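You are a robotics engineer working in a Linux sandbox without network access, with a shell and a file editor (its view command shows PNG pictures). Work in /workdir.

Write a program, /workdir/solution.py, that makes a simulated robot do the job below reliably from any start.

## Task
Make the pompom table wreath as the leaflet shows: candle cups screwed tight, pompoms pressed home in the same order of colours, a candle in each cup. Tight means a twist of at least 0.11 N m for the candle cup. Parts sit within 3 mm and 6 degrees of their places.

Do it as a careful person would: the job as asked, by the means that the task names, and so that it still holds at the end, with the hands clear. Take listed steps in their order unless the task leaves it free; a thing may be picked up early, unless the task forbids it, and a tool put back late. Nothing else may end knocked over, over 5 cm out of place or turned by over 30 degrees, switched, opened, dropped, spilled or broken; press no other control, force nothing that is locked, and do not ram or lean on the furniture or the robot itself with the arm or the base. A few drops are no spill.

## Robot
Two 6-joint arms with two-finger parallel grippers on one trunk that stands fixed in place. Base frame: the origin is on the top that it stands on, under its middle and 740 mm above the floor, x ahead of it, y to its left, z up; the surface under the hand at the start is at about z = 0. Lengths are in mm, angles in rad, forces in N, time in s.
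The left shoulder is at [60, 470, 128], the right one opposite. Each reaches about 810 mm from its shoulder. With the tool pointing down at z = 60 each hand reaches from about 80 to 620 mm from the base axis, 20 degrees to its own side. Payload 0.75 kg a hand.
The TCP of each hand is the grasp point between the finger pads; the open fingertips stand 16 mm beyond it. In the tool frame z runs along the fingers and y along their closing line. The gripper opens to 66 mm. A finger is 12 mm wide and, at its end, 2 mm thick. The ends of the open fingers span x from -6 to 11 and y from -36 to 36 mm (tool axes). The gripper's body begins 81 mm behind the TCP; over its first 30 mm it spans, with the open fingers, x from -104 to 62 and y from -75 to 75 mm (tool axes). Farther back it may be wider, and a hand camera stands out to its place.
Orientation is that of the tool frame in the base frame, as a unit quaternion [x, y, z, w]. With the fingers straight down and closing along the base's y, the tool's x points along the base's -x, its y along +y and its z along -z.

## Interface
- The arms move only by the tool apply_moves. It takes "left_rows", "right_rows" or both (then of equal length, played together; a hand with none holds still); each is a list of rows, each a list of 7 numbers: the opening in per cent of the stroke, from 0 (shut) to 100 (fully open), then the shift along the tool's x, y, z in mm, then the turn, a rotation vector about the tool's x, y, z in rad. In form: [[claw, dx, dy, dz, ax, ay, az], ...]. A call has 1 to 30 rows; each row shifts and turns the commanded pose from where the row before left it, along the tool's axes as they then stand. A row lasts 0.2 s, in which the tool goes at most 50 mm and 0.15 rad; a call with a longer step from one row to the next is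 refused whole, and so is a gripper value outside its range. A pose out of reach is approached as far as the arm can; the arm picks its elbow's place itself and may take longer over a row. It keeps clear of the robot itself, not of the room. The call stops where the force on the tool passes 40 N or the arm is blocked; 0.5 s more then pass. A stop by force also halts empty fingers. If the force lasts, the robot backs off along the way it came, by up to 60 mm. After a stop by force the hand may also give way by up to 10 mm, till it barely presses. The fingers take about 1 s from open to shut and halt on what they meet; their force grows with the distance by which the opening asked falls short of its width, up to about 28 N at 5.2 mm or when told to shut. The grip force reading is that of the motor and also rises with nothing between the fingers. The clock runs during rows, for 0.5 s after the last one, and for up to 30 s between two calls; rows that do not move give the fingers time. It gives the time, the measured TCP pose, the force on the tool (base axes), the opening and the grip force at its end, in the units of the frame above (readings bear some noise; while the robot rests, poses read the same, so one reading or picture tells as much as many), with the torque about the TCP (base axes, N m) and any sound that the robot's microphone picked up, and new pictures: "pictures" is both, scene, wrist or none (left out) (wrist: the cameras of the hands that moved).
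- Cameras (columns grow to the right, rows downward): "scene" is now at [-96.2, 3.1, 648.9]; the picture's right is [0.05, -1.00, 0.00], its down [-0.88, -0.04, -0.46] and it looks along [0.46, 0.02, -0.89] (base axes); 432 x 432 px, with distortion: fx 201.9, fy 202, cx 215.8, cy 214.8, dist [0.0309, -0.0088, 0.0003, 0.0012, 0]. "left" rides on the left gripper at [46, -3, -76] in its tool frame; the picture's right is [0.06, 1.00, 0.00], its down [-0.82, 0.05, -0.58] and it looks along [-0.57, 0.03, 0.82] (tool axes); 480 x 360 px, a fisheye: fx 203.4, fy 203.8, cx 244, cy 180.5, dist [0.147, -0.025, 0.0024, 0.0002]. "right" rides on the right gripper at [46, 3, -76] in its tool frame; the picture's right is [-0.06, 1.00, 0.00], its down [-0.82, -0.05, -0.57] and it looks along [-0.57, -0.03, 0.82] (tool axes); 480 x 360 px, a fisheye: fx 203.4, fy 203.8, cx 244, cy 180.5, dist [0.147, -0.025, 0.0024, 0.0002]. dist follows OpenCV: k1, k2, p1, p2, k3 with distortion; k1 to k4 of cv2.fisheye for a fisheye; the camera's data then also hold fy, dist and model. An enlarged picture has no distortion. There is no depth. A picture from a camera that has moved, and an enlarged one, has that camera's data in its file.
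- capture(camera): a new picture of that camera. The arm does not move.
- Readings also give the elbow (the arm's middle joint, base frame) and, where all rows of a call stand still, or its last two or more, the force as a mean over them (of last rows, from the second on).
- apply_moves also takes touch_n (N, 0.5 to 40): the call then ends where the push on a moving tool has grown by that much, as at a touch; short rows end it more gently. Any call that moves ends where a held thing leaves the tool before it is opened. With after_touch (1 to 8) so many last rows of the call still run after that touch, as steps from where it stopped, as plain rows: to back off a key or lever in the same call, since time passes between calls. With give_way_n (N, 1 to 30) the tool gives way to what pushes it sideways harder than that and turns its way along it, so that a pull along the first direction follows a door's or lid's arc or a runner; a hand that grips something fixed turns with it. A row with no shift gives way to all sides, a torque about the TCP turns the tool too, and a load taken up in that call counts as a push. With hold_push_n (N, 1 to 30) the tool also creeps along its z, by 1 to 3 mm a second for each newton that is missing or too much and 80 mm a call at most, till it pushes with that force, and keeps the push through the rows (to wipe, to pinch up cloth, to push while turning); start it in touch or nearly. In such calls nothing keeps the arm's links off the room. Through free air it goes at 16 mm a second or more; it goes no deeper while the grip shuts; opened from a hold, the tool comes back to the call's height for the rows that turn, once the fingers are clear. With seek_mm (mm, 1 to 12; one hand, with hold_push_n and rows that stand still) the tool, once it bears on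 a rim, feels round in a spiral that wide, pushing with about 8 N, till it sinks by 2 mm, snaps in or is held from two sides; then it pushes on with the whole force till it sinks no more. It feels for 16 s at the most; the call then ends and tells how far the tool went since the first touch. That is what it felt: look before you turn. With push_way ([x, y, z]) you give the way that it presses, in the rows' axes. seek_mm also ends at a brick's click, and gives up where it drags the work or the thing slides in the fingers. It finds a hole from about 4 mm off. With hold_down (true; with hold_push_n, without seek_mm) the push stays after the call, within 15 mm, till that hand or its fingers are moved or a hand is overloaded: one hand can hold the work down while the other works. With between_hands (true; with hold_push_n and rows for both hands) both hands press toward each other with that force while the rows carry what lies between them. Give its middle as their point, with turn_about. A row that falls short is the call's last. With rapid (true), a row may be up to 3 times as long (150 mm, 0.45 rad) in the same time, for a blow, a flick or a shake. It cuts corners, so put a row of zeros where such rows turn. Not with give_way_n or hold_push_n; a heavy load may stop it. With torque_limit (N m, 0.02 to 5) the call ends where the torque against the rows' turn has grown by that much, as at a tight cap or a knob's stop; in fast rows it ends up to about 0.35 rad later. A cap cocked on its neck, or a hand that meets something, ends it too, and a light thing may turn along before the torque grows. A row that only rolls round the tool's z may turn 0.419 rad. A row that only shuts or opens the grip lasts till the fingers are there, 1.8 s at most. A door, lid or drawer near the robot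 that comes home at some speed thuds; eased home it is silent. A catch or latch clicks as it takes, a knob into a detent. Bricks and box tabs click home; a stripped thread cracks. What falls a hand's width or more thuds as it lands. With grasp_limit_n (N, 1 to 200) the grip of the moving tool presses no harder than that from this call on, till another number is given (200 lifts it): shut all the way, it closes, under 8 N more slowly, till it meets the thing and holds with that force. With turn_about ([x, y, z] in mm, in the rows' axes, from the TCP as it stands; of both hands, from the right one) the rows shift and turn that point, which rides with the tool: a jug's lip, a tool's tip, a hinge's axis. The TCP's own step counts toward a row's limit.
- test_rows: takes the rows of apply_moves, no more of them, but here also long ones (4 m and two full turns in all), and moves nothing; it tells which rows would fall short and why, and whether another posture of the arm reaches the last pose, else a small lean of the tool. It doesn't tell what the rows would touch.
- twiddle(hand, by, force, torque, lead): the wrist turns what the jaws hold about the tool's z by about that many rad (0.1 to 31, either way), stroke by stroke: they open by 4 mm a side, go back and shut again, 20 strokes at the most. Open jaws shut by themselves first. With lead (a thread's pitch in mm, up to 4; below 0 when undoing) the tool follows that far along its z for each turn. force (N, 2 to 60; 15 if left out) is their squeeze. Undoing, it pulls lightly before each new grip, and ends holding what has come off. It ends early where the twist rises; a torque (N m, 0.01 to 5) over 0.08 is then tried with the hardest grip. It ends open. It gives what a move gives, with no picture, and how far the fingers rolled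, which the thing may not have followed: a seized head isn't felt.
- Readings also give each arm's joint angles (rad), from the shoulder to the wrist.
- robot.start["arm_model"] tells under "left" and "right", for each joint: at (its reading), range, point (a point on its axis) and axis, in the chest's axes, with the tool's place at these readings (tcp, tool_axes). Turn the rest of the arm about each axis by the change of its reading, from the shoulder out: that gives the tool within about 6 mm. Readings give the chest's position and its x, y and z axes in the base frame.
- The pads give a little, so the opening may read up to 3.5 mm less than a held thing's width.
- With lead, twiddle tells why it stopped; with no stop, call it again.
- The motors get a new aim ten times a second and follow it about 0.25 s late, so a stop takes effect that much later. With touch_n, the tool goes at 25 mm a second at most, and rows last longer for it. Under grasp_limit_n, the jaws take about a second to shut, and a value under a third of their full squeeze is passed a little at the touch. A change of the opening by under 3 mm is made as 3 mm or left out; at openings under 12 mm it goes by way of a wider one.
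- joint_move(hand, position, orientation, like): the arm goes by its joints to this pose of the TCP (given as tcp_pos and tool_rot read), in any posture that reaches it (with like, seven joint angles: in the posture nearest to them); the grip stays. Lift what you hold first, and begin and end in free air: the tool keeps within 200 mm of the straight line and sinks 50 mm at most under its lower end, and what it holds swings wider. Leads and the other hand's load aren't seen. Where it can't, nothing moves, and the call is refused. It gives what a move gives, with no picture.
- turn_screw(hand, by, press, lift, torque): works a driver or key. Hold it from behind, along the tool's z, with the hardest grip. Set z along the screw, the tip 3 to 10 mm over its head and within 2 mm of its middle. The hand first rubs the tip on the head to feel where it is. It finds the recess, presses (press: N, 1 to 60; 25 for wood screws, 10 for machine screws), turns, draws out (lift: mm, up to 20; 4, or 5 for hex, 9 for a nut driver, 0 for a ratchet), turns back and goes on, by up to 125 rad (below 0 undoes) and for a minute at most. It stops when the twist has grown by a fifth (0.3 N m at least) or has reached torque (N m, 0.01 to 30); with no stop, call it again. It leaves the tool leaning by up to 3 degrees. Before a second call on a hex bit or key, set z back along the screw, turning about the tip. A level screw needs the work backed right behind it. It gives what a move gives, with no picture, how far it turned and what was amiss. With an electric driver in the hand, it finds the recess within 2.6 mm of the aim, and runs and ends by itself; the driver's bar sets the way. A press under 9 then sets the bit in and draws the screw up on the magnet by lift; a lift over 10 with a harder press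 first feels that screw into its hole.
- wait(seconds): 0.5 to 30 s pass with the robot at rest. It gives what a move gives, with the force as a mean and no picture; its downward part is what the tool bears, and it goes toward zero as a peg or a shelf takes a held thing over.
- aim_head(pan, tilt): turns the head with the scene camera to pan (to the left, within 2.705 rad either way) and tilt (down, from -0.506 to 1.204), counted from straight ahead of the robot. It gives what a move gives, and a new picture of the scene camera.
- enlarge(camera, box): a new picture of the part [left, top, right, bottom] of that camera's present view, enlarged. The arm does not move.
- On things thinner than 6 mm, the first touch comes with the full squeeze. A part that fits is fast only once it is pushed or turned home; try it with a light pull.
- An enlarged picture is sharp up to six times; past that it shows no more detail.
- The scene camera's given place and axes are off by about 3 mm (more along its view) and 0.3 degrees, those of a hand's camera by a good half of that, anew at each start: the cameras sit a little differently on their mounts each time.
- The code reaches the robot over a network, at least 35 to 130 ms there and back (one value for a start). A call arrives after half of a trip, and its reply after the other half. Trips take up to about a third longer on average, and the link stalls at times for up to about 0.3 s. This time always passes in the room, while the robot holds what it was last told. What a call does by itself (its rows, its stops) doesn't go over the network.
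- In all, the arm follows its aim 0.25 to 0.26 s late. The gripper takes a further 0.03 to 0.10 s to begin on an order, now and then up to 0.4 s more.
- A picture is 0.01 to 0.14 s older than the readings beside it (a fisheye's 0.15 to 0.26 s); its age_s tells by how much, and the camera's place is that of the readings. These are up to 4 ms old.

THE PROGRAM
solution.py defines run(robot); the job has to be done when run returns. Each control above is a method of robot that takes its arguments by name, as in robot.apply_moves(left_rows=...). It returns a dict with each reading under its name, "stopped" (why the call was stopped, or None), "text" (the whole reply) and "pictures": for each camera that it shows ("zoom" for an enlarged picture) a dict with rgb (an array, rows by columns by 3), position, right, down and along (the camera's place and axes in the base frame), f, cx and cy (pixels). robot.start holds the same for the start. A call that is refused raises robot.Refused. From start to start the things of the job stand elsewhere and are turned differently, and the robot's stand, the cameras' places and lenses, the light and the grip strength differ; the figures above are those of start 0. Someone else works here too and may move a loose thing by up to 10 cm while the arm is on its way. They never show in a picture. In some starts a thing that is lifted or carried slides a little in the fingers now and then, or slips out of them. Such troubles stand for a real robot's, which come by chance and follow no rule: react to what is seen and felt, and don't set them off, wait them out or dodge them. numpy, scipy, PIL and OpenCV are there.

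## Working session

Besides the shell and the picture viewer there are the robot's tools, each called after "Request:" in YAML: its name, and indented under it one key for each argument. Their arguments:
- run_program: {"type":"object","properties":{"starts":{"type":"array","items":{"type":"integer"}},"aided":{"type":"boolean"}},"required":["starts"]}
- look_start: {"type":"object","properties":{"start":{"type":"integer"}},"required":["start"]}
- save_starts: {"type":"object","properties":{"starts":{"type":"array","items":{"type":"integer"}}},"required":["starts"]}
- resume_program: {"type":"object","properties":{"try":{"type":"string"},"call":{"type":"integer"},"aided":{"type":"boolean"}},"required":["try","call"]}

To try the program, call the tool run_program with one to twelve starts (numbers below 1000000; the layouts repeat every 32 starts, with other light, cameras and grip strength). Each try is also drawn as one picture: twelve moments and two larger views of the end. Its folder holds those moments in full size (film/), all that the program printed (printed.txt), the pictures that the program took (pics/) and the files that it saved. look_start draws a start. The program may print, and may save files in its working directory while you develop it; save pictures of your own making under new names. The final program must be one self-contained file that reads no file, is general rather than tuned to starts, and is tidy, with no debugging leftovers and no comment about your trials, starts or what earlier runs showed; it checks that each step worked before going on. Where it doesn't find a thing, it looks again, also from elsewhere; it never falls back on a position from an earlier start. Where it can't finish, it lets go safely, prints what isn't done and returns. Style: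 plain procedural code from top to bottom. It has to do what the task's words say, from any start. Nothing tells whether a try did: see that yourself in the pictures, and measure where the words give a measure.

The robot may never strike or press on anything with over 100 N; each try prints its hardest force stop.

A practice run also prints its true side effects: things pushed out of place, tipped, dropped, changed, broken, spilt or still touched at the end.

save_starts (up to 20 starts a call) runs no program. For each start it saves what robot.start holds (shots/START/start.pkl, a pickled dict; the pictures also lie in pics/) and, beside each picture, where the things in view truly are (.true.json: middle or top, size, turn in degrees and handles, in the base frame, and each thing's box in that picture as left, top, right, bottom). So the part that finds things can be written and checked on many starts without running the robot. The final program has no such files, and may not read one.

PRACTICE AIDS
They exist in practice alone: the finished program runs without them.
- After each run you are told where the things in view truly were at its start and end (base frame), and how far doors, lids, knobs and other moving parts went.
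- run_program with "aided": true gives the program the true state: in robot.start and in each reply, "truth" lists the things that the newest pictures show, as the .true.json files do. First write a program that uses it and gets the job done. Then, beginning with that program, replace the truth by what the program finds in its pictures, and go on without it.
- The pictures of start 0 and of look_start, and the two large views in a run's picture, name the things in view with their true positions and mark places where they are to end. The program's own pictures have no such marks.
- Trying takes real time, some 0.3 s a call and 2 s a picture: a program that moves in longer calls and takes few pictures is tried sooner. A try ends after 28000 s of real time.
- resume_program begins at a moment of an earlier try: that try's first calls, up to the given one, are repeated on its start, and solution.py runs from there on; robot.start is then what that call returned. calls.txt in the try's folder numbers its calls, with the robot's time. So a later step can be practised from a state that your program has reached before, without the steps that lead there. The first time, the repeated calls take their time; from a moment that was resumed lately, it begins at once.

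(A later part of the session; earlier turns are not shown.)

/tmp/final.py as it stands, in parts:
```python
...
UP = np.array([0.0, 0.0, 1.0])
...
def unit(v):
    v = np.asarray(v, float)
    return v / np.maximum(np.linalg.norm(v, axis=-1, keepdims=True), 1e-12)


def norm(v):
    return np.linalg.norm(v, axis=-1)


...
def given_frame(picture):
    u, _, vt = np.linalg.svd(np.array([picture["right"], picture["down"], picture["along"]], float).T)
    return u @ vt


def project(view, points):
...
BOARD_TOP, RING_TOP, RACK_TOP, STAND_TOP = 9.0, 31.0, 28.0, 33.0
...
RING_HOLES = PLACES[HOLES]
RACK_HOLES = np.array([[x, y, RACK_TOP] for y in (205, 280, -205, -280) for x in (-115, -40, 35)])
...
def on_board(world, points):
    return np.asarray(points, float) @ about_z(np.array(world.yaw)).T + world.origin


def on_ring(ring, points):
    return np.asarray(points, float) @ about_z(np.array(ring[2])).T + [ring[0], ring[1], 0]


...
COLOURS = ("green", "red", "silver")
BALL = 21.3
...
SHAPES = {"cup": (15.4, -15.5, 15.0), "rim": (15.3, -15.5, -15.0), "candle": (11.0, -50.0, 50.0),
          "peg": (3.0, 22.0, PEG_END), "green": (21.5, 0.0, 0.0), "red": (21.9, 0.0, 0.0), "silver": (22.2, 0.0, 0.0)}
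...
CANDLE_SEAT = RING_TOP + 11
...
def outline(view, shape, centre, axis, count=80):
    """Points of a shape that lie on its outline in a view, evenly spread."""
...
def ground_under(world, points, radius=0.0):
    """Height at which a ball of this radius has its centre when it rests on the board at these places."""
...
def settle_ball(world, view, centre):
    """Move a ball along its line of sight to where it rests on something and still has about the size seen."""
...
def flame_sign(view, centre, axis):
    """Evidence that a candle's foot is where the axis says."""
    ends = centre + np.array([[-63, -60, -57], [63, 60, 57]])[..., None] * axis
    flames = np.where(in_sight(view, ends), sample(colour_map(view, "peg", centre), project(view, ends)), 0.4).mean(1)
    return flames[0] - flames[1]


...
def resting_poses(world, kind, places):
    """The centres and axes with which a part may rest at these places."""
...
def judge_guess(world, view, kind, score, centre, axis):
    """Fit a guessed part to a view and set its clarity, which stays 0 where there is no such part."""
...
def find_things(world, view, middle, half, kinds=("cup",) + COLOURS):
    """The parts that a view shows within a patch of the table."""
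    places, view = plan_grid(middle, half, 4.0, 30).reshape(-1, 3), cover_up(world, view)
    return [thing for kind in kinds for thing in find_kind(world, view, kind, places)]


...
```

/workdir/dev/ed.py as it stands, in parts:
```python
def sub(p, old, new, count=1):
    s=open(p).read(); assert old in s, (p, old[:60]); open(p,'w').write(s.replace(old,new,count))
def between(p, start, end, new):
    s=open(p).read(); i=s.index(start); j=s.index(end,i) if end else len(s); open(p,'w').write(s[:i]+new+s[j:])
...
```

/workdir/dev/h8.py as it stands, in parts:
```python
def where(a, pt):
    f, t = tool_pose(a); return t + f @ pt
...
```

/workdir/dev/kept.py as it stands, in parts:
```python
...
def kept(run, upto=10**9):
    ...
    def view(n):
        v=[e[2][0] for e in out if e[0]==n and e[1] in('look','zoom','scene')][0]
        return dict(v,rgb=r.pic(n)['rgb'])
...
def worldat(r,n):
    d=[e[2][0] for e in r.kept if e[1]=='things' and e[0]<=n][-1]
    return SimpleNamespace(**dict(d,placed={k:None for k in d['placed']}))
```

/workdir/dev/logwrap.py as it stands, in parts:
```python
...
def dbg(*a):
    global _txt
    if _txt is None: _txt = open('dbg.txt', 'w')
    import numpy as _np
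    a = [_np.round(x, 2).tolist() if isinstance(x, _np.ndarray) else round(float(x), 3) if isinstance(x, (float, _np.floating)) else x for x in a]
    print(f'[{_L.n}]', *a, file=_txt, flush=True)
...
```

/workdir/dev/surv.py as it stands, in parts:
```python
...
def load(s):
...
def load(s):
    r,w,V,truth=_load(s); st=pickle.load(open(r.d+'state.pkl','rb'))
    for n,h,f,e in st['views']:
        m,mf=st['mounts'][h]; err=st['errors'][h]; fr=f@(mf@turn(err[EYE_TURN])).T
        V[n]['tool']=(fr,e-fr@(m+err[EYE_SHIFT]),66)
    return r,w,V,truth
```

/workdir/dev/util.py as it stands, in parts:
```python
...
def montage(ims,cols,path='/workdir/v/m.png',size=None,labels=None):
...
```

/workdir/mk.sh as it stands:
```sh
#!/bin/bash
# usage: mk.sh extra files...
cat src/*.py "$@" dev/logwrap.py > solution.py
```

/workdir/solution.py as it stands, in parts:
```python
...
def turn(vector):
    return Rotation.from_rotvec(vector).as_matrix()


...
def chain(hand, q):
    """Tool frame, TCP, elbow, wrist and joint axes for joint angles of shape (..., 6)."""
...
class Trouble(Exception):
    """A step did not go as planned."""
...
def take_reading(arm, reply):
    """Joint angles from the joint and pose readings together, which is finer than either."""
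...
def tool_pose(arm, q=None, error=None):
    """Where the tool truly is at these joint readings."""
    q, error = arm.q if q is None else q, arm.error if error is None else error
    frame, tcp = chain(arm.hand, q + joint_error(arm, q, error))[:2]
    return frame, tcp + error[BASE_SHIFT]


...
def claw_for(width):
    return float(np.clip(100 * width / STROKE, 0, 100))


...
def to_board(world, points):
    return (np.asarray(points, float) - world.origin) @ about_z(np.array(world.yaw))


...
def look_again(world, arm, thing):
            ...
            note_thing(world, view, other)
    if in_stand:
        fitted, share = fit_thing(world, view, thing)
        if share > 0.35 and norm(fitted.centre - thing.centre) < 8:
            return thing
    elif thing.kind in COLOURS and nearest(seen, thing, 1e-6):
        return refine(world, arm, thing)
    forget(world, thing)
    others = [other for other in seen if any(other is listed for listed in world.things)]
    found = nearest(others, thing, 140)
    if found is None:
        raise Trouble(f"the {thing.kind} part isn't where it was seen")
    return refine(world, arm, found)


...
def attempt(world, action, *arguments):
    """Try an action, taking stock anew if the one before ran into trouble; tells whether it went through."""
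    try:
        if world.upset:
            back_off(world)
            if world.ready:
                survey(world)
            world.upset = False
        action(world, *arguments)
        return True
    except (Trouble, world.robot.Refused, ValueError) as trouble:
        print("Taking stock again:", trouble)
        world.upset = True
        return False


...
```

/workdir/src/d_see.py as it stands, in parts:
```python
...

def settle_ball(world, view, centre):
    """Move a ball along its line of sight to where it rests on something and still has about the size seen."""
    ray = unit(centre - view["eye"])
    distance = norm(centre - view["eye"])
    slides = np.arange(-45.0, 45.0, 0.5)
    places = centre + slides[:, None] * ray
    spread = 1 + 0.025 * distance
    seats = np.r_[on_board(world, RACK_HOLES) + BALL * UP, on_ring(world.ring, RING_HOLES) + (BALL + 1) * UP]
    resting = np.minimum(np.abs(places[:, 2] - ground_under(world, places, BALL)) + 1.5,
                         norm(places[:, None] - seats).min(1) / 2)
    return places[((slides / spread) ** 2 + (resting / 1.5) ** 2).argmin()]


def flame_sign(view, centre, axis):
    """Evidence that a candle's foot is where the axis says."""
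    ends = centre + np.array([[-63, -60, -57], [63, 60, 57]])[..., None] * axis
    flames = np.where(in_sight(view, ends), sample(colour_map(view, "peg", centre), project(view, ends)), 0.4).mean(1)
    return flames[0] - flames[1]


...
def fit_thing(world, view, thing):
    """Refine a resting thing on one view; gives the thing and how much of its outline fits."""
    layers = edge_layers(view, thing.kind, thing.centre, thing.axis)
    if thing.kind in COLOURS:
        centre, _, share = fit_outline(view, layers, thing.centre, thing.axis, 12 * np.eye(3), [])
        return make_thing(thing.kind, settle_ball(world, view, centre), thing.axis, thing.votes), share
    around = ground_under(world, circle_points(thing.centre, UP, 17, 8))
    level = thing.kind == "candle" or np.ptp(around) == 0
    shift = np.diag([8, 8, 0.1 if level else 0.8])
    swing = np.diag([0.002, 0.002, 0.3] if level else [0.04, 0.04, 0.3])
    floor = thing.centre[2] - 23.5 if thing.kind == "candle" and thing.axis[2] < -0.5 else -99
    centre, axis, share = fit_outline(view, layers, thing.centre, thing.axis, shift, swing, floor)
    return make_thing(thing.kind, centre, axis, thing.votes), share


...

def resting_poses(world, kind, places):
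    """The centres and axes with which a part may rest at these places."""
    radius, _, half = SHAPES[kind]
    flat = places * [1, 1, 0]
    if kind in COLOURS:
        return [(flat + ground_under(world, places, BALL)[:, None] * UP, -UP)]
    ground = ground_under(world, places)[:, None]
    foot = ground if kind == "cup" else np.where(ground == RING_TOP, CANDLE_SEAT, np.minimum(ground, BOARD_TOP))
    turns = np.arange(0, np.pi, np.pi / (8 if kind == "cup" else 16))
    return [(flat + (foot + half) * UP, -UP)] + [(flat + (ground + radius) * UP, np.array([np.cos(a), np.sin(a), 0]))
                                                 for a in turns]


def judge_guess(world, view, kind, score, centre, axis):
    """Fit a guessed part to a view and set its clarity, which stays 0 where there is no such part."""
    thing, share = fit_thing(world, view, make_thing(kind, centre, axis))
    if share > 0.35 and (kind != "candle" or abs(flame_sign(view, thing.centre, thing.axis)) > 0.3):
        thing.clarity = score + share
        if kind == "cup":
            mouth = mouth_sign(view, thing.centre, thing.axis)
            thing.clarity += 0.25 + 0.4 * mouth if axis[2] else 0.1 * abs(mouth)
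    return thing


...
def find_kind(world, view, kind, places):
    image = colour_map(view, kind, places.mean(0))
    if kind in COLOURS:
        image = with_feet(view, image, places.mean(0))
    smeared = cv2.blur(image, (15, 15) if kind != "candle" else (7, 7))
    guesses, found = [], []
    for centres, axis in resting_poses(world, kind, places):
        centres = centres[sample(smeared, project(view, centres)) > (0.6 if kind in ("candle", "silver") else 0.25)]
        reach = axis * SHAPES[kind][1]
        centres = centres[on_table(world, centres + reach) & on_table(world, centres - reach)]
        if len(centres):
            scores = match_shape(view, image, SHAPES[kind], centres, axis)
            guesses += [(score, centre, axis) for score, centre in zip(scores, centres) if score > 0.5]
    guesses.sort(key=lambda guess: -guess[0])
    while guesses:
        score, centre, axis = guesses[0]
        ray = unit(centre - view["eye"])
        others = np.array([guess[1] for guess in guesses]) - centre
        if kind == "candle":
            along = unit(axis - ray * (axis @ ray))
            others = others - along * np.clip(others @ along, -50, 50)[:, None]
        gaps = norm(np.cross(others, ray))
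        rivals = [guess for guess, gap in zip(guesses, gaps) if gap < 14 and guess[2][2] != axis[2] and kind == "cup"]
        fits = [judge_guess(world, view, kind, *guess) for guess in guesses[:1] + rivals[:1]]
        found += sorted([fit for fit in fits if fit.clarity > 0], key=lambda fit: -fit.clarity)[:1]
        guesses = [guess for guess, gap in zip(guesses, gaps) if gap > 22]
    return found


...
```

```bash
cd /workdir && cat src/b_move.py; cat dev/util.py; cat runs/0{23,24,28,32}_*/printed.txt | cut -c1-110 | sed 's/row [0-9]*/row N/' | sort | uniq -c | sort -rn
```

```text
# ---------------------------------------------------------------------------------------------------------------------
# Moving an arm. Its error model is a vector: joint zeros, hand camera shift and turn, base shift, flex under the
# arm's weight, and the play that the joints have taken up in the present posture.

ZEROS, EYE_SHIFT, EYE_TURN, BASE_SHIFT, FLEX, PLAY = (slice(0, 6), slice(6, 9), slice(9, 12), slice(12, 15),
                                                       slice(15, 18), slice(18, 24))
ERROR_SPREAD = np.array([0.025, 0.025, 0.025, 0.06, 0.04, 0.06] + [1.5] * 3 + [0.003] * 3 + [4.0, 4.0, 1.5]
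                        + [0.001, 0.002, 0.008] + [0.0006, 0.0006, 0.0008, 0.0015, 0.0012, 0.0015])
SAG = np.array([0.0, 2.9, 2.3, 12.0, 12.0, 0.0]) / 1000
GIVE = np.array([7.5, 2.9, 2.3, 18.0, 12.0, 40.0]) / 1000
FRICTION = np.array([4.0, 12.5, 5.0, 2.5, 3.5, 4.5]) / 1000


class Trouble(Exception):
    """A step did not go as planned."""


def make_arm(robot, hand):
    arm = SimpleNamespace(robot=robot, hand=hand, error=np.zeros(24), spread=np.diag(ERROR_SPREAD ** 2), q=None,
                          aim=None, claw=100.0, load=None, misses=0, blind=0, parked=False, snapped=False,
                          lens=robot.start["pictures"][hand])
    take_reading(arm, robot.start)
    frame, tcp = chain(hand, arm.q)[:2]
    arm.mount_frame = frame.T @ given_frame(arm.lens)
    arm.mount = frame.T @ (np.array(arm.lens["position"]) - tcp)
    return arm


def take_reading(arm, reply):
    """Joint angles from the joint and pose readings together, which is finer than either."""
    hand = arm.hand
    q = np.delete(np.array(reply[hand + "_joint angles"], float), 2)
    frame, tcp = chain(hand, q)[:2]
    miss = np.r_[reply[hand + "_tcp_pos"] - tcp,
                 turn_between(frame, Rotation.from_quat(reply[hand + "_tool_rot"]).as_matrix())]
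    weight = np.array([10.0] * 3 + [1600.0] * 3)
    rows = np.r_[jacobian(hand, q) * weight[:, None], 1600 * np.eye(6)]
    q = q + np.linalg.lstsq(rows, np.r_[miss * weight, np.zeros(6)], rcond=None)[0]
    if arm.q is not None:
        keep = np.ones(24)
        keep[PLAY] = np.exp(-norm(q - arm.q) / 0.3)
        arm.error = arm.error * keep
        arm.spread = arm.spread * np.outer(keep, keep) + np.diag((1 - keep ** 2) * ERROR_SPREAD ** 2)
    arm.q, arm.reply = q, reply
    arm.width = reply[hand + "_gripper_width"]
    arm.snapped |= any(line.startswith("heard") and "snap" in line for line in reply.get("text", "").splitlines())


def joint_error(arm, q, error):
    flex = np.r_[0.0, error[FLEX], error[FLEX][-1], 0.0]
    return error[ZEROS] + error[PLAY] + flex * weight_torque(arm.hand, q)


def tool_pose(arm, q=None, error=None):
    """Where the tool truly is at these joint readings."""
    q, error = arm.q if q is None else q, arm.error if error is None else error
    frame, tcp = chain(arm.hand, q + joint_error(arm, q, error))[:2]
    return frame, tcp + error[BASE_SHIFT]


def place_of(arm, point):
    frame, tcp = tool_pose(arm)
    return tcp + frame @ point


def joints_for(arm, frame, tcp):
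    """The joint readings at which the tool truly has this pose."""
    q = solve_joints(arm.hand, frame, tcp - arm.error[BASE_SHIFT])
    return q - joint_error(arm, q, arm.error)


def rest_aim(arm, q):
    return q - SAG * weight_torque(arm.hand, q)


def sync_aim(arm):
    """Give the arm a known aim at its present pose."""
    frame, tcp = chain(arm.hand, rest_aim(arm, arm.q))[:2]
    like = np.insert(arm.q, 2, 0.0)
    reply = arm.robot.joint_move(hand=arm.hand, position=tcp.tolist(),
                                 orientation=Rotation.from_matrix(frame).as_quat().tolist(), like=like.tolist())
    arm.aim = frame, tcp
    take_reading(arm, reply)


def send_rows(arm, rows, aim, **options):
    """Play rows that end at a commanded pose. Any stop but at an asked-for torque is trouble."""
    arm.claw, arm.parked = rows[-1][0], False
    size = -(-len(rows) // -(-len(rows) // 30))
    for first in range(0, len(rows), size):
        take_reading(arm, arm.robot.apply_moves(**{arm.hand + "_rows": rows[first:first + size]}, **options))
        stop = arm.reply["stopped"]
        if stop:
            arm.aim = chain(arm.hand, arm.q)[:2]
            if "torque grew" in stop:
                return
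            raise Trouble(stop)
    arm.aim = aim


def play_aims(arm, aims):
    """Send the arm through these joint aims, in as few rows as their steps allow."""
    if not np.isfinite(aims).all():
        raise Trouble("a pose is out of reach")
    rows, (frame, tcp) = [], arm.aim
    for next_frame, next_tcp in zip(*chain(arm.hand, np.asarray(aims))[:2]):
        shift, swing = next_tcp - tcp, turn_between(frame, next_frame)
        parts = int(max(norm(shift) / 49, norm(swing) / 0.148)) + 1
        for _ in range(parts):
            rows.append([arm.claw] + (frame.T @ shift / parts).tolist() + (frame.T @ swing / parts).tolist())
            frame = turn(swing / parts) @ frame
        frame, tcp = next_frame, next_tcp
    send_rows(arm, rows, (frame, tcp))


def friction_aims(arm, points):
    """Aims that bring the joints to these readings in turn, each joint led by its friction."""
    aims, lead, previous = [], np.zeros(6), arm.q
    for q in points:
        lead, previous = np.clip(lead + (q - previous) / 0.002, -1, 1), q
        aims.append(rest_aim(arm, q) + FRICTION * lead)
    return aims


def pass_through(arm, points, trust):
    """Bring the joints to these readings in turn; a share of the miss at the end is put down to the aim."""
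    aims = friction_aims(arm, points)
    play_aims(arm, aims)
    arm.aim = chain(arm.hand, aims[-1] + trust * np.clip(arm.q - points[-1], -0.012, 0.012))[:2]


def follow(arm, path, speed=1.0):
    """Follow a dense joint path, easing in and out."""
    path = np.vstack([arm.q, path])
    if not np.isfinite(path).all():
        raise Trouble("a pose is out of reach")
    frames, tcps = chain(arm.hand, path)[:2]
    effort = np.maximum.reduce([norm(np.diff(tcps, axis=0)) / 42, norm(turn_between(frames[:-1], frames[1:])) / 0.135,
                                np.abs(np.diff(path, axis=0)).max(1) / 0.2]) / speed + 1e-9
    done = np.r_[0, np.cumsum(effort)]
    steps = np.r_[0.5, np.ones(int(done[-1])), 0.5, 0.2] if done[-1] > 0.4 else np.array([0.7, 0.3])
    marks = np.cumsum(steps) / steps.sum() * done[-1]
    pass_through(arm, np.stack([np.interp(marks, done, path[:, j]) for j in range(6)], -1), 0.4)


def go_straight(arm, frame, tcp, speed=1.0):
    now_frame, now_tcp = tool_pose(arm)
    swing = turn_between(now_frame, frame)
    count = int(max(norm(tcp - now_tcp) / 8, norm(swing) / 0.05)) + 1
    part = np.arange(1, count + 1)[:, None] / count
    follow(arm, joints_for(arm, turn(part * swing) @ now_frame, now_tcp + part * (tcp - now_tcp)), speed)


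def push_along(arm, frame, point, spots, forces):
    """Take a point of the tool over these spots, the soft joints bent just so that it presses straight down."""
    points = joints_for(arm, np.broadcast_to(frame, (len(spots), 3, 3)), np.array(spots) - frame @ point)
    frame, tcp = chain(arm.hand, arm.q)[:2]
    downward = -jacobian(arm.hand, arm.q, tcp + frame @ point)[2] / 1000
    play_aims(arm, friction_aims(arm, points + np.outer(forces, GIVE * downward)))


def rise(arm, height, speed=0.6):
    """Go straight up, as far as the reach allows and on by the shoulder alone."""
    frame, tcp = tool_pose(arm)
    heights = np.linspace(0, height, int(height / 5) + 2)
    path = joints_for(arm, np.broadcast_to(frame, (len(heights), 3, 3)), tcp + heights[:, None] * UP)
    fine = ((path > Q_LOW + 0.05) & (path < Q_HIGH - 0.05)).all(1) & (path[:, 2] > STRAIGHT_ELBOW + 0.15)
    path = np.vstack([arm.q, path[1:][np.cumprod(fine[1:]) > 0]])
    left = height - heights[len(path) - 1]
    follow(arm, np.vstack([path, path[-1] - LIFT * left / norm((tcp - shoulder_of(arm.hand))[:2])]), speed)


def roll(arm, angle, lead=0.0, **options):
    """Turn the tool about its own axis, advancing by the lead for each turn."""
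    count, (frame, tcp) = int(abs(angle) / 0.41) + 1, arm.aim
    advance = lead * angle / (2 * np.pi)
    send_rows(arm, [[arm.claw, 0, 0, advance / count, 0, 0, angle / count]] * count,
              (frame @ about_z(np.array(angle)), tcp + advance * frame[:, 2]), **options)


def claw_for(width):
    return float(np.clip(100 * width / STROKE, 0, 100))


def set_claw(arm, width):
    """Open the fingers to a width in mm, or shut them with 0."""
    send_rows(arm, [[claw_for(width), 0, 0, 0, 0, 0, 0]], arm.aim)


def close_in(arm, frame, tcp, point=(0, 0, 0), within=0.7):
    """Come down to a pose from just above, each joint the same way every time, till a tool point lands well."""
    goal, above = [joints_for(arm, frame, tcp + z * UP) for z in (0, 3)]
    way = np.where(goal > above, 1, -1) * np.maximum(np.abs(goal - above), 0.005)
    for _ in range(3):
        pass_through(arm, goal - np.outer([1, 1, 0.5, 0.15, 0], way), 1.0)
        miss = tcp + frame @ point - place_of(arm, point)
        dbg("close", miss, (arm.q - goal) * 1000)
        touches = arm.reply[arm.hand + "_force"][2] > 10
        if miss[2] < (-3.5 if touches else -18):
            raise Trouble("the hand is blocked")
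        if touches or norm(miss[:2]) < within and abs(miss[2]) < 1.3:
            return


import pickle, glob, json, numpy as np, cv2
from PIL import Image
def lastrun(k=1): return sorted(glob.glob('/workdir/runs/*/'))[-k]
def rundir(n): return glob.glob(f'/workdir/runs/{n:03d}_*/')[0]
def loadlog(d):
    out=[]; f=open(d+'log.pkl','rb')
    while True:
        try: out.append(pickle.load(f))
        except EOFError: return out
def pic(d,n,c):
    p=json.load(open(f'{d}pics/{n:03d}_{c}.json'))
    p={k:(np.array(v) if isinstance(v,list) else v) for k,v in p.items()}
    p['rgb']=np.array(Image.open(f'{d}pics/{n:03d}_{c}.png').convert('RGB'))
    return p
def montage(ims,cols,path='/workdir/v/m.png',size=None,labels=None):
    ims=[np.asarray(i) for i in ims]
    ims=[np.dstack([i]*3) if i.ndim==2 else i for i in ims]
    if size: ims=[cv2.resize(i,size,interpolation=cv2.INTER_AREA if i.shape[1]>size[0] else cv2.INTER_CUBIC) for i in ims]
    h=max(i.shape[0] for i in ims); w=max(i.shape[1] for i in ims)
    W=np.zeros((h*((len(ims)+cols-1)//cols),w*cols,3),np.uint8)
    for k,i in enumerate(ims):
        i=np.ascontiguousarray(i).astype(np.uint8).copy()
        if labels: cv2.putText(i,str(labels[k]),(3,14),0,0.5,(255,255,0),1)
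        W[(k//cols)*h:(k//cols)*h+i.shape[0],(k%cols)*w:(k%cols)*w+i.shape[1]]=i
    Image.fromarray(W).save(path)
class Run:
    def __init__(s,d):
        if not d.startswith('/'): d='/workdir/runs/'+d
        d=d.rstrip('/')+'/'; s.d=d; s.log=loadlog(d)
        pre=sorted({int(f.split('/')[-1].split('_')[0]) for f in glob.glob(d+'pics/*.png')})
        withp=[e[0] for e in s.log if e[3].get('pictures')]
        s.pre=dict(zip(withp,pre)); s.by={e[0]:e for e in s.log}
        if len(withp)!=len(pre): print('picture count differs',len(withp),len(pre))
    def pic(s,n,c=None):
        ps=s.by[n][3]['pictures']; c=c or list(ps)[0]
        p=dict(ps[c]); p['rgb']=np.array(Image.open(glob.glob(f'{s.d}pics/{s.pre[n]:03d}_{c}.png')[0]).convert('RGB')); return p
    def pics(s,cam=None): return [(n,c) for n in s.pre for c in s.by[n][3]['pictures'] if cam is None or c==cam]
     43 The wreath is done.
     12 Taking stock again: no red part is in reach
      6 Taking stock again: the cup part isn't where it was seen
      5 Taking stock again: the red part didn't go home
      5 Taking stock again: stopped in row N (right hand): the held thing left the tool; the commanded pose is now the
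      4 Taking stock again: the grip missed the cup part
      4 Taking stock again: the arm finds no way to a pose
      4 Taking stock again: stopped in row N (left hand): the held thing left the tool; the commanded pose is now the 
      3 Taking stock again: the place for the red part isn't where it was
      2 Taking stock again: the silver part isn't where it was seen
      2 Taking stock again: the red part isn't where it was seen
      2 Taking stock again: the place for the cup part isn't where it was
      2 Taking stock again: the hand is blocked
      2 Taking stock again: the green part isn't where it was seen
      2 Taking stock again: the green part didn't go home
      2 Not done: cup at place 10, cup at place 14, green at place 3, green at place 7, green at place 11, green at pl
      1 Taking stock again: the silver part didn't go home
      1 Taking stock again: the grip missed the red part
      1 Taking stock again: the grip missed the cup
      1 Taking stock again: the cup part can't be gripped where it lies
      1 Taking stock again: the candle part isn't where it was seen
      1 Taking stock again: stopped in row N (right hand): the force on the tool passed its limit at 57 N (the reading
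      1 Not done: red at place 0, silver at place 1, silver at place 5, silver at place 9, silver at place 13, candle 
```

```bash
cd /workdir && sed -n '150,223p' src/c_calib.py; cat dev/kept.py dev/ed.py; ls runs/031_start35; grep -h 'left the tool' runs/0{24,28,32}_*/printed.txt | cut -c1-50; nproc
```

```text
def look(world, arm):
    take_reading(arm, arm.robot.wait(seconds=0.5))
    view = learn_from(world, arm, arm.robot.capture(camera=arm.hand)["pictures"][arm.hand])
    keep("look", view)
    return view


def zoom(robot, camera, view, points):
    """An enlarged picture of the part of a camera's view that holds these points."""
    pixels, size = project(view, points), np.array(view["rgb"].shape[1::-1])
    half = np.clip(np.ptp(pixels, axis=0).max() / 2 + 6, 36, size.min() / 2)
    middle = np.clip((pixels.min(0) + pixels.max(0)) / 2, half, size - half)
    box = np.round(np.r_[middle - half, middle + half]).astype(int).tolist()
    return robot.enlarge(camera=camera, box=box)["pictures"]["zoom"]


def zoom_hand(arm, points):
    view = hand_view(arm, zoom(arm.robot, arm.hand, hand_view(arm, arm.lens), points))
    keep("zoom", view)
    return view


def scene_view(world, picture, error=None):
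    error = world.scene_error if error is None else error
    return dict(picture, frame=turn(error[:3]) @ given_frame(picture), eye=np.array(picture["position"]) + error[3:])


def zoom_scene(world, points):
    view = scene_view(world, zoom(world.robot, "scene", world.scene, points))
    keep("scene", view)
    return view


def find_board(world):
    """Find the ring in the scene picture, take the board's axes from its holes and true up the scene camera."""
    world.scene_error = np.zeros(6)
    picture = world.robot.capture(camera="scene")["pictures"]["scene"]
    world.scene = scene_view(world, picture)
    step = 4.0
    grid = plan_grid((400, 0), (400, 600), step, RING_TOP)
    plan = sample(picture["rgb"], project(world.scene, grid)).astype(np.float32) + 8
    radius = step * np.hypot(*np.mgrid[-42:43, -42:43])
    band = ((radius > RING_INNER) & (radius < RING_OUTER)).astype(np.float32)
    beside = ((radius > RING_INNER - 35) & (radius < RING_OUTER + 18)) * (1 - band)
    score = cv2.filter2D(np.log(plan[..., 0] / plan[..., 2]), -1, band / band.sum() - beside / beside.sum())
    world.origin, world.yaw = grid[np.unravel_index(score.argmax(), score.shape)] * [1, 1, 0], 0.0
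    close = zoom_scene(world, on_board(world, PLACES * [1.15, 1.15, 1]))
    seen = at_height(close, find_holes(close, world.origin, (150, 150)), RING_TOP)[:, :2]
    seen = seen[np.abs(norm(seen - world.origin[:2]) - RING_RADIUS) < 12]
    if len(seen) < 7:
        return False
    world.origin[:2] = np.linalg.lstsq(np.c_[2 * seen, np.ones(len(seen))], (seen ** 2).sum(1), rcond=None)[0][:2]
    angles = np.arctan2(*(seen - world.origin[:2]).T[::-1])
    rough = np.angle(np.exp(4j * angles).sum()) / 4
    world.yaw = rough + np.angle(np.exp(16j * (angles - rough)).sum()) / 16
    world.ring, world.ring_spread = np.r_[world.origin[:2], world.yaw], np.diag([0.2, 0.2, 0.001]) ** 2
    model = all_holes(world, world.ring)
    views = [close] + [zoom_scene(world, on_board(world, RACK_HOLES[part])) for part in (slice(6), slice(6, 12))]
    points, directions = [], []
    for view in views:
        pixels = find_holes(view, world.origin, (150, 320))
        gaps = norm(at_height(view, pixels, RING_TOP - 2)[:, None, :2] - model[:, :2])
        points += list(model[gaps.argmin(1)][gaps.min(1) < 9])
        directions += list(rays(view, pixels)[gaps.min(1) < 9])
    pixels = project(close, close["eye"] + np.array(directions))
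    spread = np.diag(np.array([0.006] * 3 + [5.0] * 3) ** 2)
    world.scene_error, _, misses = fit_errors(lambda error: project(scene_view(world, close, error), points),
                                              np.zeros(6), spread, pixels, 0.4)
    world.scene = scene_view(world, picture)
    dbg("board", world.origin, world.yaw, len(points), np.median(misses), misses.max(), world.scene_error * [57, 57, 57, 1, 1, 1])
    return np.median(misses) < 1.2


exec(open('/workdir/dev/surv.py').read())
def keep(*a): pass
def kept(run, upto=10**9):
    r=Run(run); out=[]; f=open(r.d+'keep.pkl','rb')
    while True:
        try: e=pickle.load(f)
        except EOFError: break
        if e[0]>upto: break
        out.append(e)
    r.kept=out
    def view(n):
        v=[e[2][0] for e in out if e[0]==n and e[1] in('look','zoom','scene')][0]
        return dict(v,rgb=r.pic(n)['rgb'])
    r.view=view
    return r
def worldat(r,n):
    d=[e[2][0] for e in r.kept if e[1]=='things' and e[0]<=n][-1]
    return SimpleNamespace(**dict(d,placed={k:None for k in d['placed']}))
def sub(p, old, new, count=1):
    s=open(p).read(); assert old in s, (p, old[:60]); open(p,'w').write(s.replace(old,new,count))
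def between(p, start, end, new):
    s=open(p).read(); i=s.index(start); j=s.index(end,i) if end else len(s); open(p,'w').write(s[:i]+new+s[j:])
A,B,C,D,P,F,G=['/workdir/src/'+x+'.py' for x in 'a_geom b_move c_calib d_see e_plan f_find g_act'.split()]
calls.txt
dbg.txt
film
film.png
keep.pkl
log.pkl
pics
printed.txt
solution.py
Taking stock again: stopped in row 7 (left hand): 
Taking stock again: stopped in row 4 (left hand): 
Taking stock again: stopped in row 4 (right hand):
Taking stock again: stopped in row 4 (right hand):
Taking stock again: stopped in row 1 (right hand):
Taking stock again: stopped in row 5 (right hand):
Taking stock again: stopped in row 6 (right hand):
Taking stock again: stopped in row 4 (left hand): 
Taking stock again: stopped in row 8 (left hand): 
2
```

```bash
cd /workdir && cp -r src src_old9 && cat dev/surv.py | head -30; ls -d runs/*/keep.pkl | sed 's/runs\///; s/_start.*//' | sort | uniq -c | tr '\n' ' '; grep -c . runs/022_*/dbg.txt | head -20
```

```text
import sys; sys.path.insert(0,'/workdir/dev')
from util import *
import glob
def dbg(*a): pass
for f in sorted(glob.glob('/workdir/src/*.py')): exec(compile(open(f).read(), f, 'exec'))
S=[3,8,17,20,27,41,118,152,190,224]
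def load(s):
    r=Run(f'013_start{s}'); st=pickle.load(open(r.d+'state.pkl','rb'))
    world=SimpleNamespace(origin=st['origin'],yaw=st['yaw'],ring=st['ring'],scene_error=st['scene_error'])
    world.scene=scene_view(world,r.pic(5))
    V={n:scene_view(world,r.pic(n)) for n in (6,7,8,21,22,23,24,25)}
    for n,h,f,e in st['views']: V[n]=dict(r.pic(n),frame=f,eye=e)
    cy=r.by[0][3]['truth']; cy=[t['centre'][1] for t in cy if 'battery' in t['name']]; cy=max(cy)-365
    world.true_origin=np.array([384,cy,0.])
    def truth(n):
        out=[]
        for t in r.by[n][3]['truth']:
            t=dict(t); t['c']=on_board(world,np.array(t['centre'])-world.true_origin); out.append(t)
        return out
    return r,world,V,truth
def true_things(truth,n):
    out=[]
    for t in truth(n):
        T=np.radians(t['tilt']); az=np.radians(t['yaw']+90); d=np.array([np.sin(T)*np.cos(az),np.sin(T)*np.sin(az),-np.cos(T)])
        if 'pompom' in t['name']: out.append(make_thing('ball',t['c']-8*d,d))
        elif 'cup' in t['name']: out.append(make_thing('cup',t['c'],d))
        else: out.append(make_thing('candle',t['c']-12.5*UP,d))
    return out
def draw(v,things,k=2):
    im=cv2.resize(v['rgb'],None,fx=k,fy=k,interpolation=cv2.INTER_CUBIC)
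      4 014       2 015      12 016      12 017      10 018      12 019       1 020      12 021       6 022       4 025       6 026       5 027       3 029       6 031 runs/022_start117/dbg.txt:628
runs/022_start71/dbg.txt:608
runs/022_start76/dbg.txt:665
runs/022_start80/dbg.txt:560
runs/022_start82/dbg.txt:579
runs/022_start85/dbg.txt:611
```

```bash
cd /workdir && python - <<'EOF'
exec(open('dev/ed.py').read())
between(D,'def settle_ball(','def flame_sign(','''def settle_ball(world, view, centre, share):
    """Move a ball along its line of sight to where it rests on something and still has about the size seen.

    One that is clearly seen and much too large for that lies on other parts, and stays."""
    ray = unit(centre - view["eye"])
    distance = norm(centre - view["eye"])
    slides = np.arange(-45.0, 45.0, 0.5)
    places = centre + slides[:, None] * ray
    spread = 1 + 0.025 * distance
    seats = np.r_[on_board(world, RACK_HOLES) + BALL * UP, on_ring(world.ring, RING_HOLES) + (BALL + 1) * UP]
    resting = np.minimum(np.abs(places[:, 2] - ground_under(world, places, BALL)) + 1.5,
                         norm(places[:, None] - seats).min(1) / 2)
    best = ((slides / spread) ** 2 + (resting / 1.5) ** 2).argmin()
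    return centre if share > 0.6 and slides[best] > 3 * spread else places[best]


''')
sub(D,'settle_ball(world, view, centre), thing.axis','settle_ball(world, view, centre, share), thing.axis')
between(D,'def resting_poses(','def judge_guess(','''def resting_poses(world, kind, places, close):
    """The ways in which a part may rest at these places, with its centres and axis; from close by, also on a cup."""
    radius, _, half = SHAPES[kind]
    flat, ground = places * [1, 1, 0], ground_under(world, places, BALL * (kind in COLOURS))[:, None]
    foot = np.where(ground == RING_TOP, CANDLE_SEAT, np.minimum(ground, BOARD_TOP)) if kind == "candle" else ground
    poses = [("plain", flat + (foot + half) * UP, -UP)]
    if close and kind != "candle":
        poses.append(("perched", flat + (foot + half + (31 if kind == "cup" else 27)) * UP, -UP))
    way, count = {"cup": ("lying", 8), "candle": ("plain", 16)}.get(kind, (None, 0))
    return poses + [(way, flat + (ground + radius) * UP, np.array([np.cos(a), np.sin(a), 0]))
                    for a in np.linspace(0, np.pi, count, endpoint=False)]


''')
sub(D,'for centres, axis in resting_poses(world, kind, places):','for way, centres, axis in resting_poses(world, kind, places, "tool" in view):')
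sub(D,'''            guesses += [(score, centre, axis) for score, centre in zip(scores, centres) if score > 0.5]
''','''            guesses += [(score - 0.25 * (way == "perched"), centre, axis, way)
                        for score, centre in zip(scores, centres) if score > 0.5]
''')
sub(D,'score, centre, axis = guesses[0]','_, centre, axis, _ = guesses[0]')
sub(D,'''        rivals = [guess for guess, gap in zip(guesses, gaps) if gap < 14 and guess[2][2] != axis[2] and kind == "cup"]
        fits = [judge_guess(world, view, kind, *guess) for guess in guesses[:1] + rivals[:1]]
''','''        rivals = {guess[3]: guess[:3] for guess, gap in zip(guesses[::-1], gaps[::-1]) if gap < 14}
        fits = [judge_guess(world, view, kind, *guess) for guess in rivals.values()]
''')
EOF
cat > dev/perch.py <<'EOF'
import sys,time
exec(open('/workdir/dev/kept.py').read())
old={'dbg':dbg,'keep':keep}
for f in sorted(glob.glob('/workdir/src_old9/*.py')): exec(compile(open(f).read(), f, 'exec'),old)
def desc(t): return f"{t.kind[:3]}({t.centre[0]:.0f},{t.centre[1]:.0f},{t.centre[2]:.0f} az{t.axis[2]:.1f} c{t.clarity:.2f})"
n_all=n_diff=0; T=[0,0]
for run in sys.argv[1:]:
    r=kept(run)
    looks=[e[0] for e in r.kept if e[1]=='look']; zs={e[0] for e in r.kept if e[1]=='zoom'}
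    for n in looks:
        if n+1 not in zs: continue
        try: w=worldat(r,n)
        except IndexError: continue
        v=r.view(n); fr,tcp,_=v['tool']; mid=tcp-65*UP
        t0=time.time(); a=old['find_things'](w,v,mid,(130,130)); t1=time.time(); b=find_things(w,v,mid,(130,130)); T[0]+=t1-t0; T[1]+=time.time()-t1
        n_all+=len(a)
        oa=[t for t in a if not any(u.kind==t.kind and norm(u.centre-t.centre)<2 and abs(u.axis@t.axis)>0.9 for u in b)]
        ob=[t for t in b if not any(u.kind==t.kind and norm(u.centre-t.centre)<2 and abs(u.axis@t.axis)>0.9 for u in a)]
        if oa or ob: n_diff+=1; print(run,n,'old',*map(desc,oa),'| new',*map(desc,ob),'| d',*[int(norm((t.centre-mid)[:2])) for t in ob])
print(n_all,n_diff,T)
EOF
(python dev/perch.py 022_start117 022_start71 022_start76 > /tmp/p1.txt 2>&1 &  python dev/perch.py 022_start80 022_start82 022_start85 > /tmp/p2.txt 2>&1; wait); cat /tmp/p1.txt /tmp/p2.txt | cut -c1-200
```

```text
022_start117 299 old | new sil(229,404,30 az-1.0 c1.43) | d 188
022_start117 451 old | new red(435,397,66 az-1.0 c0.86) | d 169
022_start117 548 old | new sil(281,-376,60 az-1.0 c0.82) | d 203
022_start117 685 old | new gre(497,-24,54 az-1.0 c1.05) | d 174
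022_start71 146 old | new sil(343,230,54 az-1.0 c1.18) | d 160
022_start71 421 old | new red(490,-260,30 az-1.0 c1.21) | d 220
022_start71 480 old | new sil(213,443,30 az-1.0 c1.32) | d 167
022_start71 558 old | new cup(279,-99,77 az-1.0 c1.31) | d 119
022_start71 640 old | new gre(489,-23,52 az-1.0 c1.11) sil(486,-338,42 az-1.0 c1.31) | d 173 169
022_start76 180 old | new cup(481,-169,55 az-1.0 c0.70) | d 113
022_start76 297 old | new red(417,270,50 az-1.0 c1.38) | d 176
022_start76 313 old | new sil(120,147,21 az-1.0 c1.48) | d 150
022_start76 359 old | new sil(122,162,36 az-1.0 c1.48) | d 136
022_start76 436 old | new gre(267,116,53 az-1.0 c1.60) | d 166
022_start76 568 old | new cup(404,-87,77 az-1.0 c1.45) | d 144
022_start76 673 old | new sil(123,165,39 az-1.0 c1.39) | d 134
159 16 [36.070740699768066, 51.275145053863525]
022_start80 235 old | new cup(363,-110,77 az-1.0 c0.67) | d 136
022_start80 338 old | new red(419,229,50 az-1.0 c1.51) sil(343,230,51 az-1.0 c1.25) sil(421,513,21 az-1.0 c1.25) | d 264 218 207
022_start80 353 old | new red(128,298,21 az-1.0 c1.69) | d 149
022_start80 412 old | new gre(335,-86,54 az-1.0 c1.36) | d 180
022_start80 528 old | new sil(488,-364,31 az-1.0 c1.75) | d 154
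022_start80 628 old | new gre(489,-23,53 az-1.0 c1.22) | d 172
022_start82 166 old | new sil(346,226,50 az-1.0 c0.72) | d 193
022_start82 275 old | new gre(339,-184,52 az-1.0 c1.43) | d 175
022_start82 333 old | new red(413,227,50 az-1.0 c1.74) | d 148
022_start82 363 old | new red(413,301,50 az-1.0 c1.52) | d 206
022_start82 661 old | new gre(486,-20,52 az-1.0 c1.21) | d 179
022_start85 309 old | new sil(221,402,30 az-1.0 c1.61) | d 169
022_start85 338 old | new red(417,223,50 az-1.0 c1.33) | d 149
022_start85 631 old | new gre(334,-92,53 az-1.0 c1.53) | d 221
022_start85 712 old | new gre(487,-36,59 az-1.0 c0.85) | d 166
132 15 [28.84581708908081, 39.61413383483887]
```

```bash
cd /workdir && cat > /tmp/v1.py <<'EOF'
exec(open('/workdir/dev/kept.py').read())
ims=[]
for run,n,c,k in [('022_start71',558,(279,-99,77),'cup'),('022_start76',180,(481,-169,55),'cup'),('022_start76',568,(404,-87,77),'cup'),('022_start80',235,(363,-110,77),'cup'),('022_start117',451,(435,397,66),'red'),('022_start76',359,(122,162,36),'silver')]:
    r=kept(run); v=r.view(n); im=v['rgb'].copy()
    p=project(v,outline(v,SHAPES[k],np.array(c,float),-UP))
    for x,y in p: cv2.circle(im,(int(x),int(y)),0,(255,0,255),-1)
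    ims.append(im); print(norm(np.array(c)-v['eye']), unit(np.array(c)-v['eye'])@v['frame'][:,2])
montage(ims,3)
EOF
python /tmp/v1.py
```

```text
171.9105776721399 0.7513322289590764
146.36134395875484 0.5470554365099364
193.63989709588222 0.6400597267426701
206.98496158300063 0.8882782217052417
228.77773635382704 0.7052796002958255
194.23203053159023 0.6979750098981164
```

View /workdir/v/m.png

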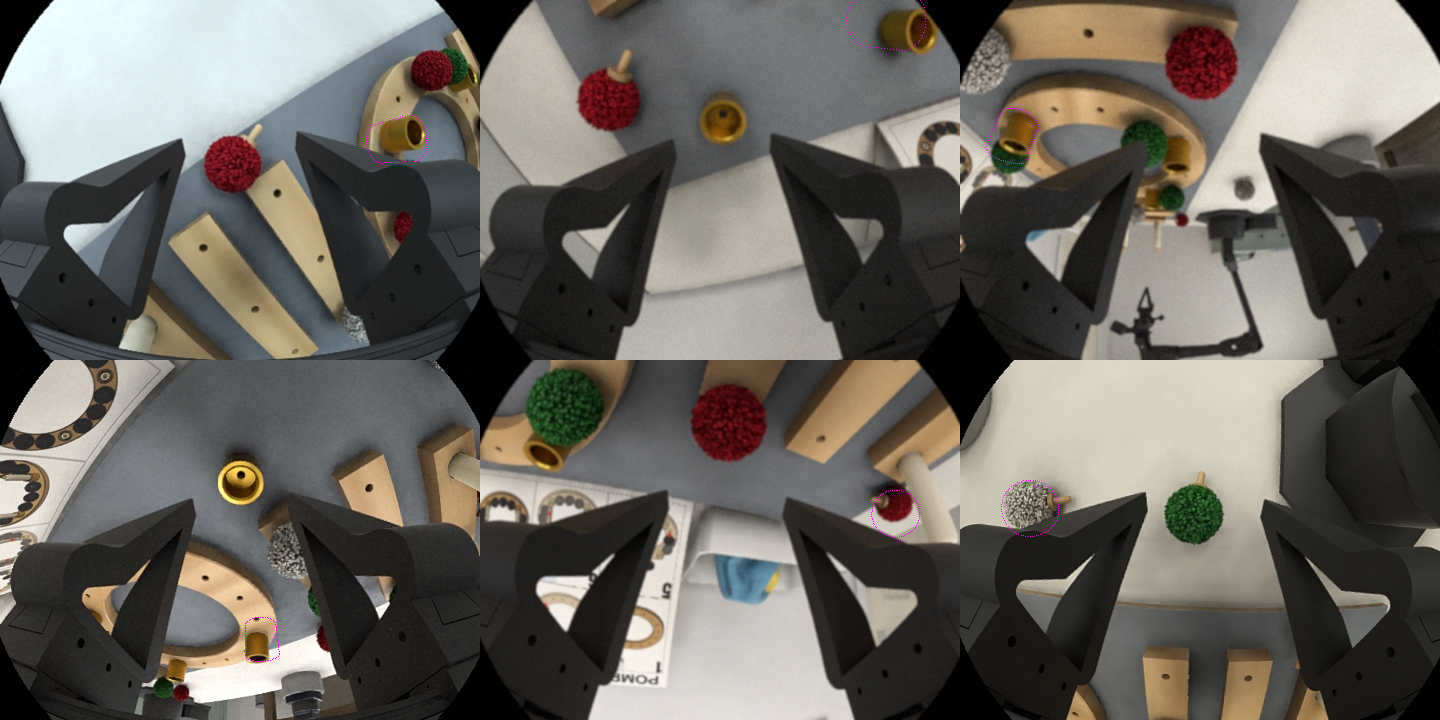

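```bash
cd /workdir && python - <<'EOF'
exec(open('dev/ed.py').read())
sub(D,'''        poses.append(("perched", flat + (foot + half + (31 if kind == "cup" else 27)) * UP, -UP))
''','''        raised = poses[0][1] + (31 if kind == "cup" else 27) * UP
        poses.append(("perched", raised[norm(places - places.mean(0)) < 70], -UP))
''')
EOF
(python dev/perch.py 022_start117 022_start71 022_start76 021_start3{1,2,3} > /tmp/p1.txt 2>&1 &  python dev/perch.py 022_start80 022_start82 022_start85 031_start35 031_start67 031_start1028 > /tmp/p2.txt 2>&1; wait); cat /tmp/p1.txt /tmp/p2.txt | cut -c1-200
cat > /tmp/s.py <<'EOF'
exec(open('/workdir/dev/kept.py').read())
d='/workdir/runs/032_start2025/'
w=SimpleNamespace(origin=np.array([384,20.,0]),yaw=0.0,ring=np.array([384,20.,0]),things=[],placed={})
for n in (204,238,260,282,287,309,331,350,392,428,524,528,570,665,670,674):
    p=pic(d,n,'right'); fr=given_frame(p); eye=np.array(p['position'],float)
    # tool pose from the mount
    p0=pic(d,0,'right'); 
    mount=np.array([46,3,-76.]); mf=np.array([[-0.06,1,0],[-0.82,-0.05,-0.57],[-0.57,-0.03,0.82]]).T
    tf=fr@mf.T; tcp=eye-tf@mount
    v=dict(p,frame=fr,eye=eye,tool=(tf,tcp,48.),model='fisheye')
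    b=find_things(w,v,tcp-65*UP,(130,130),['cup'])
    print(n,np.round(tcp),[f"{t.kind[:3]}({t.centre[0]:.0f},{t.centre[1]:.0f},{t.centre[2]:.0f} az{t.axis[2]:.1f} c{t.clarity:.2f})" for t in b])
EOF
python /tmp/s.py
```

```text
Traceback (most recent call last):
  File "/workdir/dev/perch.py", line 8, in <module>
    r=kept(run)
  File "<string>", line 4, in kept
  File "/workdir/dev/util.py", line 29, in __init__
    d=d.rstrip('/')+'/'; s.d=d; s.log=loadlog(d)
                                      ~~~~~~~^^^
  File "/workdir/dev/util.py", line 6, in loadlog
    out=[]; f=open(d+'log.pkl','rb')
              ~~~~^^^^^^^^^^^^^^^^^^
FileNotFoundError: [Errno 2] No such file or directory: '/workdir/runs/021_start31/log.pkl'
031_start67 128 old sil(245,362,31 az-1.0 c1.43) | new sil(231,354,43 az-1.0 c1.43) | d 150
168 1 [31.83014726638794, 40.719074726104736]
204 [ 541. -233.   96.] ['cup(545,-234,24 az-1.0 c2.55)', 'cup(491,-158,24 az-1.0 c2.29)']
238 [ 530. -168.  107.] ['cup(499,-163,55 az-1.0 c1.94)', 'cup(495,-156,24 az-1.0 c1.80)']
260 [ 528. -168.   99.] ['cup(497,-162,55 az-1.0 c2.14)', 'cup(495,-158,24 az-0.0 c0.99)']
282 [ 528. -168.   97.] ['cup(497,-162,55 az-1.0 c2.10)', 'cup(494,-157,24 az0.0 c1.04)']
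287 [ 467. -161.   96.] ['cup(500,-156,55 az-1.0 c1.88)', 'cup(523,-137,24 az-0.0 c1.20)']
309 [ 527. -170.   97.] ['cup(498,-162,55 az-1.0 c1.99)', 'cup(512,-164,24 az-0.0 c0.95)']
331 [ 497. -154.   96.] ['cup(500,-160,55 az-1.0 c2.03)', 'cup(496,-153,24 az-1.0 c1.21)']
350 [ 117. -190.   88.] ['cup(121,-186,46 az-1.0 c2.19)']
392 [ 140. -201.   87.] ['cup(126,-190,46 az-1.0 c2.09)', 'cup(121,-187,15 az-0.0 c0.94)']
428 [ 120. -183.   86.] ['cup(126,-189,46 az-1.0 c2.15)']
524 [ 144. -200.   87.] ['cup(132,-190,46 az-1.0 c2.06)']
528 [ 133. -170.   87.] ['cup(135,-189,46 az-1.0 c2.17)']
570 [ 145. -206.   84.] ['cup(134,-195,46 az-1.0 c2.23)']
665 [ 138. -207.   86.] ['cup(133,-191,46 az-1.0 c2.03)']
670 [ 149. -184.   84.] ['cup(141,-191,46 az-1.0 c1.69)', 'cup(104,-210,15 az-1.0 c1.71)']
674 [ 123. -195.   91.] ['cup(129,-191,46 az-1.0 c2.25)']
```

```bash
cd /workdir && python - <<'EOF'
exec(open('dev/ed.py').read())
sub(D,'slides[best] > 3 * spread','slides[best] > 4 * spread')
sub(F,'''    others = [other for other in seen if any(other is listed for listed in world.things)]
''','''    others = [other for other in seen if any(other is listed for listed in world.things)
              and not any(norm(upper.centre - other.centre - 31 * UP) < 14 for upper in seen)]
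''')
EOF
python -c "
import json;print(json.load(open('/workdir/runs/032_start2025/pics/000_right.json'))['position'])"
cat > dev/mode_drop.py <<'EOF'
DEV_CAP = 5200
def DEV_TODO(f, key):
    global _rng
    _rng = np.random.default_rng(abs(hash(key)) % 99991)
    return None
_lots = {}
_send_rows = send_rows
def send_rows(arm, rows, aim, **options):
    import inspect
    callers = [f.function for f in inspect.stack(0)[1:8]]
    if arm.load is not None and ('travel' in callers or 'pick_up' in callers) and 'back_off' not in callers:
        stage = len(_W.done)
        if stage not in _lots:
            natural = abs(_L.start['pictures']['right']['position'][0] - NATURAL) < 0.15 and stage < 4
            p = 0 if natural else {'cup': 0.35, 'candle': 0.6}.get(arm.load.kind, 0.3)
            _lots[stage] = int(_rng.integers(2, 26)) if _rng.random() < p else 10 ** 6
        k = _lots[stage]
        _lots[stage] -= len(rows)
        if k < len(rows):
            _lots[stage] = 10 ** 6
            wide = claw_for(arm.width + 16)
            rows = rows[:k] + [[wide] + row[1:] for row in (rows[k:] + [[0] * 7] * 3)[:3]]
            take_reading(arm, arm.robot.apply_moves(**{arm.hand + "_rows": rows[-30:]}))
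            frame, tcp = arm.aim
            for row in rows[-30:]:
                tcp, frame = tcp + frame @ row[1:4], frame @ turn(row[4:])
            arm.aim = chain(arm.hand, arm.q)[:2] if arm.reply['stopped'] else (frame, tcp)
            arm.claw, arm.parked = wide, False
            dbg('DROP', arm.load.kind, stage, to_board(_W, tool_pose(arm)[1]))
            raise Trouble('test drop')
    return _send_rows(arm, rows, aim, **options)
EOF
python - <<'EOF'
import json
x=json.load(open('/workdir/runs/032_start2025/pics/000_right.json'))['position'][0]
open('/workdir/dev/mode_drop.py','a').write(f'NATURAL = {x}\n')
EOF
./mk.sh dev/mode_drop.py && python -m py_compile solution.py && grep -n 'print("Taking' solution.py && sed -i 's/^        print("Taking stock again:", trouble)$/        pass/' solution.py
```

```text
[349.7, -465.0, 279.1]
2119:        print("Taking stock again:", trouble)
```

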